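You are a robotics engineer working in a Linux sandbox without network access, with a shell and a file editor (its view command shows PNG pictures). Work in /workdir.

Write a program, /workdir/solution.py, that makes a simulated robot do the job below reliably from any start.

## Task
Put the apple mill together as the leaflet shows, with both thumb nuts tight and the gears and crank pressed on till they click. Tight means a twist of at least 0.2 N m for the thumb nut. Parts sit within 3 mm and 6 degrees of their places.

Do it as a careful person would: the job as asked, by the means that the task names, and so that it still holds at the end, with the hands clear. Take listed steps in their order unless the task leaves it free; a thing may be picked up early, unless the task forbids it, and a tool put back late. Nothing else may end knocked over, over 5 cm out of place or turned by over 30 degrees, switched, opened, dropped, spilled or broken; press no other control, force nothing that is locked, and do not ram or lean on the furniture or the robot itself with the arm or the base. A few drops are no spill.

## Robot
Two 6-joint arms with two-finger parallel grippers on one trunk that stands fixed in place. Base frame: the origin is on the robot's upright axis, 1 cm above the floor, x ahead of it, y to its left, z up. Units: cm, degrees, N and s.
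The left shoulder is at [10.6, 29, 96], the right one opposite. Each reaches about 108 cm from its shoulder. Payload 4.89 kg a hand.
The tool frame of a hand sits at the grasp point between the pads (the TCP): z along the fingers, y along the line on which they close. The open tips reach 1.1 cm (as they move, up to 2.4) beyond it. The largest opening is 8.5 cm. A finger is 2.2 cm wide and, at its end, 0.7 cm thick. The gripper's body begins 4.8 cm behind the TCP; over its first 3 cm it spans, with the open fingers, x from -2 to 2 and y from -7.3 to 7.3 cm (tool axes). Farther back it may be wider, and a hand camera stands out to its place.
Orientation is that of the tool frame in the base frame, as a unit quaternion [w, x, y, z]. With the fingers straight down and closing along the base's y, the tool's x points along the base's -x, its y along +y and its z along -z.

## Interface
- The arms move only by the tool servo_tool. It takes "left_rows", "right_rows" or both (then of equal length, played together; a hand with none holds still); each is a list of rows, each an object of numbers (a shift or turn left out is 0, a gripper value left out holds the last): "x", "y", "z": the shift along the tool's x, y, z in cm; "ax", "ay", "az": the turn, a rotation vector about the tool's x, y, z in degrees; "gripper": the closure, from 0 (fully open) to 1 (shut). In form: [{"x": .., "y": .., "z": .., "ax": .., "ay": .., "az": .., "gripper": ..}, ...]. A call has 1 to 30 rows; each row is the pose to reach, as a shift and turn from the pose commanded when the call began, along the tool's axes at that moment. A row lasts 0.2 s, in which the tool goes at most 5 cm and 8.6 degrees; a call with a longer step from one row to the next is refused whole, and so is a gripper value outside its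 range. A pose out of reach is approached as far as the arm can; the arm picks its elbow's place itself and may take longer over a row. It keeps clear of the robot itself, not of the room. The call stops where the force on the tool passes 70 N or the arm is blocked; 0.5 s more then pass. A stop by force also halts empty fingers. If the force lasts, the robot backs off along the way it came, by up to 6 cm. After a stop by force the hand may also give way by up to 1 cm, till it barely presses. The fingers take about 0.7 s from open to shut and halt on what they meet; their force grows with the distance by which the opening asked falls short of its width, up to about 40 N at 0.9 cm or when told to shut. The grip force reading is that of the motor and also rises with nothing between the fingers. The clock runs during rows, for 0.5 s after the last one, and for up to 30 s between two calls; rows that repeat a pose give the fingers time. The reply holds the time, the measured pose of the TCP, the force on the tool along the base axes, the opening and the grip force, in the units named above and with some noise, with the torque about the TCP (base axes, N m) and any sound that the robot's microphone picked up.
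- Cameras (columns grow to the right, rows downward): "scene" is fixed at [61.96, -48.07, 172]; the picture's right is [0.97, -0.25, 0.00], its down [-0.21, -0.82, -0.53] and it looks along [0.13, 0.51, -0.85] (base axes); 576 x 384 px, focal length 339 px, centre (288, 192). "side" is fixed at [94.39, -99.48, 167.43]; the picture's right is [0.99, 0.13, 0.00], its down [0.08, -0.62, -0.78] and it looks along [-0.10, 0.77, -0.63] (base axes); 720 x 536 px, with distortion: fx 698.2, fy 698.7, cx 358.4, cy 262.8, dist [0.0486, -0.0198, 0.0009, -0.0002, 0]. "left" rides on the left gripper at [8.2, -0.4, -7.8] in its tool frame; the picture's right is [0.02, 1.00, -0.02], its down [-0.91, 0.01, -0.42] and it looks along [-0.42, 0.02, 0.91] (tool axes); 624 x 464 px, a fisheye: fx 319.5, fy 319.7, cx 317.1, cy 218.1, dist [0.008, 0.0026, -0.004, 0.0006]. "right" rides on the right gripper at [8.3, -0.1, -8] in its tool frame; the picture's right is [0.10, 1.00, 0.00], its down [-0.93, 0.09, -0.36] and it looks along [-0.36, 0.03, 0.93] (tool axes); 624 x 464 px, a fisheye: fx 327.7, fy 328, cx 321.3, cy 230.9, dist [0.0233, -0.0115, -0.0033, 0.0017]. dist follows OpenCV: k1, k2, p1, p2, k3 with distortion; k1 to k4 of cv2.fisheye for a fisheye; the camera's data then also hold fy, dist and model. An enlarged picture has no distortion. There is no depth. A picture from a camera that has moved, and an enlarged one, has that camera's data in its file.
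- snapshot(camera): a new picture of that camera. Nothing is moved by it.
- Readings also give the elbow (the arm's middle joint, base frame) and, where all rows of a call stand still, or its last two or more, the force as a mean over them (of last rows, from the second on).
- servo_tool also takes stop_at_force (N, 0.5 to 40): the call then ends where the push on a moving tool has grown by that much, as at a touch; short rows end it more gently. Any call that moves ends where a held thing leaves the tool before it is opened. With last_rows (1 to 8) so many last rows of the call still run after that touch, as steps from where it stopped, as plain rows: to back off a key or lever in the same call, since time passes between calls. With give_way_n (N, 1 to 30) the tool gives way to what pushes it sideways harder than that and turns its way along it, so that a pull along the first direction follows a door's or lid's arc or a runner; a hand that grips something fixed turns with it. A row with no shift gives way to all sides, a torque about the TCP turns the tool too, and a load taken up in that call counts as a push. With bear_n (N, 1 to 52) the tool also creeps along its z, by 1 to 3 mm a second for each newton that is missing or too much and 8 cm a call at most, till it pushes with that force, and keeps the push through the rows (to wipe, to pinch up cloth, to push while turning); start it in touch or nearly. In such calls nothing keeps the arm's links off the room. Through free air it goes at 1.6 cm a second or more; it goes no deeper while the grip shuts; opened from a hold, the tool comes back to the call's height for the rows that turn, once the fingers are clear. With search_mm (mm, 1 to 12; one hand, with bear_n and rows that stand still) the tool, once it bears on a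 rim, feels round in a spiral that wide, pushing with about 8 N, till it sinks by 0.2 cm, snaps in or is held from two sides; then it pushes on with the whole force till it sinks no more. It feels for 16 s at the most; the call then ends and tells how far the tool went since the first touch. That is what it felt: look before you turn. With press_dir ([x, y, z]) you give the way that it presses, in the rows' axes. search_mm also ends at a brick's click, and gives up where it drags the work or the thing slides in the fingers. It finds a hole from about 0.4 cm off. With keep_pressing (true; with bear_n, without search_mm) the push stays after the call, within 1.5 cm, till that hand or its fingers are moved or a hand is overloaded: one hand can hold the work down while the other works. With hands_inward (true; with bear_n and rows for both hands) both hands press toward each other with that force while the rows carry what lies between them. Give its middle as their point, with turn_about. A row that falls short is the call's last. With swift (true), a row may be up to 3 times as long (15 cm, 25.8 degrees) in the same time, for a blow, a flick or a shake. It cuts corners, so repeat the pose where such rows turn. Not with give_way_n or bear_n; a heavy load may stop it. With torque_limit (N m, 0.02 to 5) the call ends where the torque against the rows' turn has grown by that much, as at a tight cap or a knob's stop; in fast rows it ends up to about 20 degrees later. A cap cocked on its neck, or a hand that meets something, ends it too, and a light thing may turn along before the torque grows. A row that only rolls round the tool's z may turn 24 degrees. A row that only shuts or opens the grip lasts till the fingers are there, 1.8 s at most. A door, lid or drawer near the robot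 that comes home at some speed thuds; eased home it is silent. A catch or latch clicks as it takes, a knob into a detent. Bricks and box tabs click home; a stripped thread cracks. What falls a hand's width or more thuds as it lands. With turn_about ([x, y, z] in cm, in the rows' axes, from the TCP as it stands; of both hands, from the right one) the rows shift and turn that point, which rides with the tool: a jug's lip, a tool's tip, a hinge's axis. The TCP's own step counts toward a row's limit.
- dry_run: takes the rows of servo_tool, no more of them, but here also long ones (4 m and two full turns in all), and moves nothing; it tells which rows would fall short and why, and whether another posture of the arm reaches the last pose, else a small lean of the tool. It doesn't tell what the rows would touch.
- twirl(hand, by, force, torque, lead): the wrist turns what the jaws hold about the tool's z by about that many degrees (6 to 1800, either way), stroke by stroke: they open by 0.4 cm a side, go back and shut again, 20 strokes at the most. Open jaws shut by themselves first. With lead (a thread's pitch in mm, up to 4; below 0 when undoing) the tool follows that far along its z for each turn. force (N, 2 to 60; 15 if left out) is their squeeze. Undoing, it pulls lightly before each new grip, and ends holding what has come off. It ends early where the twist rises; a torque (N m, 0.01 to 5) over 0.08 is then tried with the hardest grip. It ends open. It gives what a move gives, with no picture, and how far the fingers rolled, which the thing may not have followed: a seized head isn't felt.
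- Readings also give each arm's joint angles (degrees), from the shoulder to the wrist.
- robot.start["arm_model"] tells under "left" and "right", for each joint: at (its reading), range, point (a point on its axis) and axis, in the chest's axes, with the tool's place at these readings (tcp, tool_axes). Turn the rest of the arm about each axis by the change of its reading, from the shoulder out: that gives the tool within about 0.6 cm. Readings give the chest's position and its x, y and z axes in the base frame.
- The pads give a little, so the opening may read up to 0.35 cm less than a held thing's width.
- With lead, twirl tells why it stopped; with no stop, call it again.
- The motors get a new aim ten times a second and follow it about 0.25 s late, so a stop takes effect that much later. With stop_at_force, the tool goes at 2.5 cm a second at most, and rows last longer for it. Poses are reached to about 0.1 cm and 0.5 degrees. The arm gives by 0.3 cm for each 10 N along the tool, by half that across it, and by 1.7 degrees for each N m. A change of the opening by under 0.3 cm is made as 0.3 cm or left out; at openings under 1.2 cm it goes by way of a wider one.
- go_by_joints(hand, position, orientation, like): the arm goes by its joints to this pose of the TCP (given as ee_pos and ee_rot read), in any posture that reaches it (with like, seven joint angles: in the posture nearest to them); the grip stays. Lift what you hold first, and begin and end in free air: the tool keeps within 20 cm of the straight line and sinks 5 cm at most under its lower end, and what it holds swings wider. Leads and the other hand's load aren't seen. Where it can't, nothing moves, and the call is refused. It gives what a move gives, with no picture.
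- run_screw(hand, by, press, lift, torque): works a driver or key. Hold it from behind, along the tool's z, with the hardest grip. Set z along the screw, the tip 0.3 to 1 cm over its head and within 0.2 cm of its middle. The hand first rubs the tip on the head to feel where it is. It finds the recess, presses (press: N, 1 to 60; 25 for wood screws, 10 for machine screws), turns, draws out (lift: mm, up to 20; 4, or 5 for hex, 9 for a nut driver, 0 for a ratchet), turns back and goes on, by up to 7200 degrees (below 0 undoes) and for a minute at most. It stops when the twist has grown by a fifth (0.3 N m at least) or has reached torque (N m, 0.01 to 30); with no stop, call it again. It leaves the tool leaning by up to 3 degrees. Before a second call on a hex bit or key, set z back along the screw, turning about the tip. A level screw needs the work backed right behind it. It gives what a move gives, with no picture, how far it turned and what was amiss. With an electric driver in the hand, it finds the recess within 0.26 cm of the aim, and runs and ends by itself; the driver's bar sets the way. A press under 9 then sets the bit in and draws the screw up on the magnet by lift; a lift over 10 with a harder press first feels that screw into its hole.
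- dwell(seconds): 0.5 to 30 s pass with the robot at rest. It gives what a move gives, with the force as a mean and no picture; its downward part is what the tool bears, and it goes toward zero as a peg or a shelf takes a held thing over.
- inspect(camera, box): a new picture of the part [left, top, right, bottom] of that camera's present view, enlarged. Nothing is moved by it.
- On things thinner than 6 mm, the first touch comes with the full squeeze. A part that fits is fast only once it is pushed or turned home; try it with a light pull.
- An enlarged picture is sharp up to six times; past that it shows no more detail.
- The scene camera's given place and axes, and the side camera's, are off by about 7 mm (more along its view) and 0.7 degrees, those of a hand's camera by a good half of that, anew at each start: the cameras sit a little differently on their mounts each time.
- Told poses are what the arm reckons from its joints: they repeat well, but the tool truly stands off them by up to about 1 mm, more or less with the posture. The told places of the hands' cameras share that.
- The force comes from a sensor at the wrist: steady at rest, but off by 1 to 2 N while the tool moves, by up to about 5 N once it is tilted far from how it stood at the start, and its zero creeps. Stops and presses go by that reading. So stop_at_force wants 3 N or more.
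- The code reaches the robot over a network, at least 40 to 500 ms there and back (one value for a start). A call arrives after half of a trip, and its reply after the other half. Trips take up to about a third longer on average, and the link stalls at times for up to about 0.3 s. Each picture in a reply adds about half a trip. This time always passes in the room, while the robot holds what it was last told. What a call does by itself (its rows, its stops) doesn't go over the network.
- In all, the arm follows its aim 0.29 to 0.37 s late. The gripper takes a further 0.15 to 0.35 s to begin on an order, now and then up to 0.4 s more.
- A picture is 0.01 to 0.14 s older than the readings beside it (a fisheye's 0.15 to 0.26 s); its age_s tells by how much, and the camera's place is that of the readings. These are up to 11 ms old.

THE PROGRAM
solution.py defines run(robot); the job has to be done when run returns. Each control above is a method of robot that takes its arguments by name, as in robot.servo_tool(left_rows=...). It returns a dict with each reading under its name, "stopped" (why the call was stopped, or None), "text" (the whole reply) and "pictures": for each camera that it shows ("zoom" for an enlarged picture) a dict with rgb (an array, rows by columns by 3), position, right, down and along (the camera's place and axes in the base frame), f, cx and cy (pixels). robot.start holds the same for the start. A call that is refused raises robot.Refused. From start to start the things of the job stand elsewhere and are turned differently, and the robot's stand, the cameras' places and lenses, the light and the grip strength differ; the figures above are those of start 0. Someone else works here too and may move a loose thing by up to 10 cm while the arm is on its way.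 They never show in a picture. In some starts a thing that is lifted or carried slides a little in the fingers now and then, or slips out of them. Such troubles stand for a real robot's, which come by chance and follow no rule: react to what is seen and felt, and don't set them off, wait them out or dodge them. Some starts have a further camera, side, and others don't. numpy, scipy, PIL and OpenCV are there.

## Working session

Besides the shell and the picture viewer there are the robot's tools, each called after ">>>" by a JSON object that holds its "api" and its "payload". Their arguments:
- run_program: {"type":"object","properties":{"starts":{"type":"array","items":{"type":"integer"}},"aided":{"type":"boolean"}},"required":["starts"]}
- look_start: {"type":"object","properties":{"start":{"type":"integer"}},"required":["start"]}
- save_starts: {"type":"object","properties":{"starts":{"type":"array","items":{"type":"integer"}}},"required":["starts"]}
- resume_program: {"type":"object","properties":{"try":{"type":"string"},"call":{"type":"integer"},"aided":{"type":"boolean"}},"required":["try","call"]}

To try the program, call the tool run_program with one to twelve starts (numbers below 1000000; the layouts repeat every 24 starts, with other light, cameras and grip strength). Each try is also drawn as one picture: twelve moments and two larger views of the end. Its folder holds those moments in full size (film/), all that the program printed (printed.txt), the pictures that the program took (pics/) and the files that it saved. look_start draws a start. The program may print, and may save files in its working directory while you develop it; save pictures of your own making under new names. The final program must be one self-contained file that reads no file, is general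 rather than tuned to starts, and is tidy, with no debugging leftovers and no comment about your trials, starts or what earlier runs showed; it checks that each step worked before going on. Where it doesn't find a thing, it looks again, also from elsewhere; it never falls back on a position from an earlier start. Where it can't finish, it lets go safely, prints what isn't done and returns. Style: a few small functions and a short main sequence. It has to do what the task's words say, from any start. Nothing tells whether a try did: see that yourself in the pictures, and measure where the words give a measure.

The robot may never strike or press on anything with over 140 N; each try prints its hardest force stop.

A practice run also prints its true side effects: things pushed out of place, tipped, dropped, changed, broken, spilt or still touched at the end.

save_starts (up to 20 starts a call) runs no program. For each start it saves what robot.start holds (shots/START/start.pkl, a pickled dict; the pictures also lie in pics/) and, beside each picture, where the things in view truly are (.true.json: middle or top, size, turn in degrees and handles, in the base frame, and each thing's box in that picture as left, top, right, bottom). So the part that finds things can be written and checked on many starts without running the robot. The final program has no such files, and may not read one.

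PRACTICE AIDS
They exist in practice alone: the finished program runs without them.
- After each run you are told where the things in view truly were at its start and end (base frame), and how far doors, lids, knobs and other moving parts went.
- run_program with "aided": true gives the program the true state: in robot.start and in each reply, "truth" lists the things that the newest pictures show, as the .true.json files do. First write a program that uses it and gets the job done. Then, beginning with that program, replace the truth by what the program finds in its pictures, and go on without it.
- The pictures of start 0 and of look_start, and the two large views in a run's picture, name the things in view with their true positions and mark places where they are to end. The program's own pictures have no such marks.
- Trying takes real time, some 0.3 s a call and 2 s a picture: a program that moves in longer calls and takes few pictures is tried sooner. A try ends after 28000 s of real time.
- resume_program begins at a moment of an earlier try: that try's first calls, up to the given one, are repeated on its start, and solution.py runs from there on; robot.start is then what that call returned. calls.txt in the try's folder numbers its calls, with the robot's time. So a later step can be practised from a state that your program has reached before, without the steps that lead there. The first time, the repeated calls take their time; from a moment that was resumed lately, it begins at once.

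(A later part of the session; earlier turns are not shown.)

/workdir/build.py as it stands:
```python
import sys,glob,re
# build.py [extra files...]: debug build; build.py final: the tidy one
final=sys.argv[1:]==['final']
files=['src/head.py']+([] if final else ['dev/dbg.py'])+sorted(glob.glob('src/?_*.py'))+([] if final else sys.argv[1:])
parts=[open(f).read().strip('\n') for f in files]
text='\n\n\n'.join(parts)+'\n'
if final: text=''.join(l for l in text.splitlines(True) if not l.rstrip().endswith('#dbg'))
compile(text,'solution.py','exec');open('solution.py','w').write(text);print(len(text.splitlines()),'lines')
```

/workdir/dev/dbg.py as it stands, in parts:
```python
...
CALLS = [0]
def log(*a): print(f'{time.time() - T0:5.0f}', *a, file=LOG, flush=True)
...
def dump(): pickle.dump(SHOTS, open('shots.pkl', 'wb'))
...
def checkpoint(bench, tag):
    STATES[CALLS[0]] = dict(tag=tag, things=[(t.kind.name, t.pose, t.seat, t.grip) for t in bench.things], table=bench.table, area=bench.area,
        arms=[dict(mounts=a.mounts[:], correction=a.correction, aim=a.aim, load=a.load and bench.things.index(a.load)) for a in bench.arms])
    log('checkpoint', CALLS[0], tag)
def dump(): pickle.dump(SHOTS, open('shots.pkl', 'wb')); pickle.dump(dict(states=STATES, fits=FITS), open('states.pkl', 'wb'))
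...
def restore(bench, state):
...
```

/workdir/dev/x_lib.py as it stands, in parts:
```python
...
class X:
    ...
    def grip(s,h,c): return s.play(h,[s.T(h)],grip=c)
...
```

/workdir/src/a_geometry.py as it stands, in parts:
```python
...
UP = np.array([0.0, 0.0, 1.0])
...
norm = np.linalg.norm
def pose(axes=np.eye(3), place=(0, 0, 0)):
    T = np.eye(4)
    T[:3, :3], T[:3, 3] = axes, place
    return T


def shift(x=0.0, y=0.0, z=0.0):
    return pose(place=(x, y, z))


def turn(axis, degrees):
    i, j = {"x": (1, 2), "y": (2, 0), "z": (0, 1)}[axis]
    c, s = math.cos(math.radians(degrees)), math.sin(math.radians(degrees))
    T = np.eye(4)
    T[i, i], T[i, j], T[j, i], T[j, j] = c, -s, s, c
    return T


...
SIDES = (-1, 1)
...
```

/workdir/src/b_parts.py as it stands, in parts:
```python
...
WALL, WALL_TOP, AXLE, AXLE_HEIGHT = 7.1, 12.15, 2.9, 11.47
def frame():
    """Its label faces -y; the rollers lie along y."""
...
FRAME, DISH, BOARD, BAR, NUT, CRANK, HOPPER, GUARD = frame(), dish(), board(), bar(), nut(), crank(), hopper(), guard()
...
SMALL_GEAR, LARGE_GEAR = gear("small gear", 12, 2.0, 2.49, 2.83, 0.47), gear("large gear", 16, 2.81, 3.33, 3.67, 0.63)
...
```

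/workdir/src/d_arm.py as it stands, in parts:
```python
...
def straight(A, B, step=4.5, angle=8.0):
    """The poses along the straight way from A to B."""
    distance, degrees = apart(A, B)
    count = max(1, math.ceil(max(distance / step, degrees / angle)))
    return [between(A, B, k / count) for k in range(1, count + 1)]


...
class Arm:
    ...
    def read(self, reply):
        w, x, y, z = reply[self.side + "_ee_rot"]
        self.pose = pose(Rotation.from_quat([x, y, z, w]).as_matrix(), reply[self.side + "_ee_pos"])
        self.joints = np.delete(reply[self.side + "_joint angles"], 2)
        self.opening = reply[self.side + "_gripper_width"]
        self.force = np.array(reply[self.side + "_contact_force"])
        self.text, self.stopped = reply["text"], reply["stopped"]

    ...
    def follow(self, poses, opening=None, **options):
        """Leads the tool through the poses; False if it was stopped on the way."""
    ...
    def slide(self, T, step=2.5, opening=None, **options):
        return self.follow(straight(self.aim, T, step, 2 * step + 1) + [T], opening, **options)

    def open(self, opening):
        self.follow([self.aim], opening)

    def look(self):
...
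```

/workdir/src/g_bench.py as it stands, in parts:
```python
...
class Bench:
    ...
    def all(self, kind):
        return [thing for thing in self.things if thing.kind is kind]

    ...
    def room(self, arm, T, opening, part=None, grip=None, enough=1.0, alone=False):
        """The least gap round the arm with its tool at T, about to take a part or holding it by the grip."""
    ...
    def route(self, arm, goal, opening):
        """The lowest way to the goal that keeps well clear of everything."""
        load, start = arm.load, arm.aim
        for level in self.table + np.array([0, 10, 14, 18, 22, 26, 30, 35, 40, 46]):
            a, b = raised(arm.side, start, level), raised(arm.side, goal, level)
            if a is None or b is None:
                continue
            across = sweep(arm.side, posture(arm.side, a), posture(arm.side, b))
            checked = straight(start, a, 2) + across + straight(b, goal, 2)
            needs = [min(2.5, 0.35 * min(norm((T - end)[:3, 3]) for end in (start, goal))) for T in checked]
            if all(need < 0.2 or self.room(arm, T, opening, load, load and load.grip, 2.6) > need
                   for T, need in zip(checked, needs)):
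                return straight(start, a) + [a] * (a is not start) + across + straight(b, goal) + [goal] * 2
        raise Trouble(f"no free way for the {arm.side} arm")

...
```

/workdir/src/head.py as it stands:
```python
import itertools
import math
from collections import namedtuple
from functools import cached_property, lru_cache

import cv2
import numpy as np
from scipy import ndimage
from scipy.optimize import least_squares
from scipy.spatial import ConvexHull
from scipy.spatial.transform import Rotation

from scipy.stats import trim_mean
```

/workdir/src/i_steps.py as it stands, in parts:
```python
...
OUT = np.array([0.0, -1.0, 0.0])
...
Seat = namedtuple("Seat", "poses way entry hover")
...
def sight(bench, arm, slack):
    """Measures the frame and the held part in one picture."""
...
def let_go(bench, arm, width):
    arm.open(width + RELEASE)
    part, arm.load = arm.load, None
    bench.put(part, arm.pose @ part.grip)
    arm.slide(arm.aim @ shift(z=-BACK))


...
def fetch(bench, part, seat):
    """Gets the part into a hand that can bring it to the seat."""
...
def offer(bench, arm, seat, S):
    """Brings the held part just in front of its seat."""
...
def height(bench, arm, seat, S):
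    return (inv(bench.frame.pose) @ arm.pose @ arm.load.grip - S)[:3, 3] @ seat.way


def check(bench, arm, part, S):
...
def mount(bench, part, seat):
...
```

View /tmp/m.png

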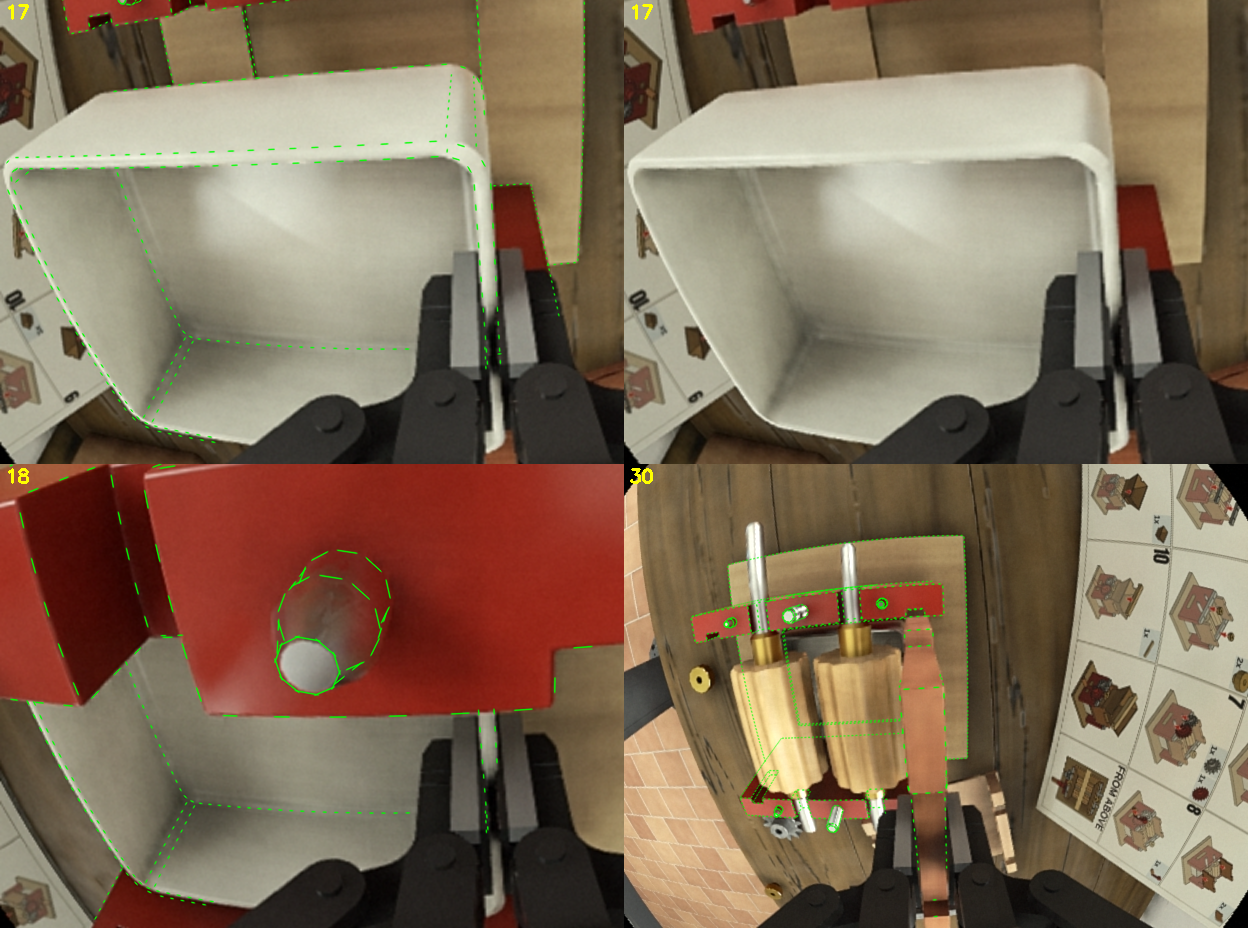

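```bash
cd /workdir && python3 - <<'E'
p='src/g_bench.py';s=open(p).read()
old=s[s.index("            checked = straight(start, a, 2)"):s.index("                return straight(start, a) +")]
new='''            legs = straight(start, a, 2) + straight(b, goal, 2)
            needs = [min(norm((T - end)[:axes, 3]) for end in (start, goal))
                     for poses, axes in ((across, 3), (legs, 2)) for T in poses]
            if all(self.room(arm, T, opening, load, load and load.grip, 2.6) > min(2.5, 0.35 * need - 0.3)
                   for T, need in zip(across + legs, needs)):
'''
s=s.replace(old,new)
open(p,'w').write(s)
p='build.py';s=open(p).read()
s=s.replace("files=[","""state=''
for a in sys.argv[1:]:
    if ':' in a:
        import pickle,base64
        run,call=a.split(':');sys.argv.remove(a)
        st=pickle.load(open(glob.glob(f'runs/{run}*/states.pkl')[0],'rb'))['states'][int(call)]
        state=f"import base64\\nSTATE = pickle.loads(base64.b64decode({base64.b64encode(pickle.dumps(st))!r})); CALLS[0] = {call}\\n"
files=[""",1).replace("+'\\n'\nif final","+'\\n'+state\nif final")
open(p,'w').write(s)
open('dev/dbg.py','a').write('''STATE = None
class Proxy:
    def __init__(s, robot): s.robot = robot; s.start = robot.dwell(seconds=0.5); CALLS[0] += 1
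    def __getattr__(s, name): return getattr(s.robot, name)
def resumed(robot):
    b = Bench(Proxy(robot)); restore(b, STATE); return b
''')
E
cat > dev/run_b.py <<'E'
import traceback
def loose(b,k): return min((p for p in b.all(k) if p.seat is None),key=lambda p:norm((p.pose-b.frame.pose)[:3,3]))
def screw(b,part,seat):
    plan,S=fetch(b,part,seat);arm=plan.arm
    tool=offer(b,arm,seat,S);checkpoint(b,'hover nut')
    arm.slide(tool(0.3),0.1,stop_at_force=4);log('height',height(b,arm,seat,S));arm.look()
    for k in range(4):
        arm.call('twirl',None,hand=arm.side,by=1800,force=15,torque=0.3,lead=1.25);log('height',height(b,arm,seat,S),'joints',arm.joints);log(arm.text);arm.look()
        if arm.stopped: break
    let_go(b,arm,plan.grip.width);check(b,arm,part,S);checkpoint(b,'done nut')
def run(robot):
    try:
        b=resumed(robot)
        mount(b,loose(b,BOARD),Seat([shift(6.6,0,8.05)],UP,7.1,4.5))
        for s in SIDES: mount(b,loose(b,BAR),Seat([shift(0,s*WALL,WALL_TOP)],UP,5.2,2.55))
        screw(b,loose(b,NUT),Seat([shift(0,WALL,13.35)],UP,4,1.35))
    except Exception: log(traceback.format_exc())
    dump()
E
python3 build.py dev/run_b.py 014:92
```

```text
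1349 lines
```

>>> {"api": "resume_program", "payload": {"try": "014_start3", "call": 92, "aided": true}}

```text
start 3: the program ran to its end; ended at 508 s after 75 calls; force stops 0; side effects: none; picture: runs/015_start3/film.png
truly, at the start (base frame, cm): mill frame middle [72.5, 26.3, 80.3], turned -170.0 degrees; pulp dish middle [78.3, 46.9, 75.4], turned 82.0 degrees; long roller middle [85.0, 1.3, 77.1], turned -67.0 degrees; short roller middle [82.5, 10.0, 77.1], turned -67.0 degrees; scraper board middle [52.9, 46.8, 77.5], turned -61.0 degrees; bearing bar middle [80.7, -7.3, 73.7], turned 11.0 degrees; scraper board middle [60.4, 56.5, 77.5], turned -89.0 degrees; bearing bar middle [85.3, -13.2, 73.7], turned 17.0 degrees; hopper middle [75.7, 65.7, 77.4], turned 174.0 degrees; finger guard middle [57.8, 75.5, 74.2], turned 121.0 degrees; large gear middle [78.8, -25.5, 74.5], turned -175.0 degrees; small gear middle [64.4, 4.7, 74.5], turned 107.0 degrees; crank middle [66.3, -18.0, 74.3], turned 144.0 degrees; thumb nut middle [56.0, 23.1, 74.1], turned 127.0 degrees; thumb nut middle [60.5, -11.7, 74.1], turned 161.0 degrees; roller rest middle [84.8, 6.0, 75.2], turned -67.0 degrees
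truly, at the end (base frame, cm): mill frame middle [72.5, 26.4, 80.3], turned -170.0 degrees; pulp dish middle [72.8, 25.2, 76.8], turned -170.0 degrees; long roller middle [69.5, 26.3, 84.6], turned -170.0 degrees; short roller middle [75.5, 26.2, 84.6], turned -170.0 degrees; scraper board middle [79.2, 26.4, 85.5], turned -169.0 degrees; bearing bar middle [71.4, 32.1, 85.9], turned 11.0 degrees; scraper board middle [66.2, 24.0, 85.5], turned -170.0 degrees; bearing bar middle [74.0, 18.1, 85.9], turned 10.0 degrees; hopper middle [75.7, 65.7, 77.4], turned 174.0 degrees; finger guard middle [57.8, 75.5, 74.2], turned 121.0 degrees; large gear middle [78.8, -25.5, 74.5], turned -175.0 degrees; small gear middle [64.4, 4.7, 74.5], turned 107.0 degrees; crank middle [66.3, -18.0, 74.3], turned 144.0 degrees; thumb nut middle [74.0, 18.1, 87.5], turned -22.0 degrees; thumb nut middle [60.5, -11.7, 74.1], turned 161.0 degrees; roller rest middle [84.8, 6.1, 75.2], turned -67.0 degrees
```

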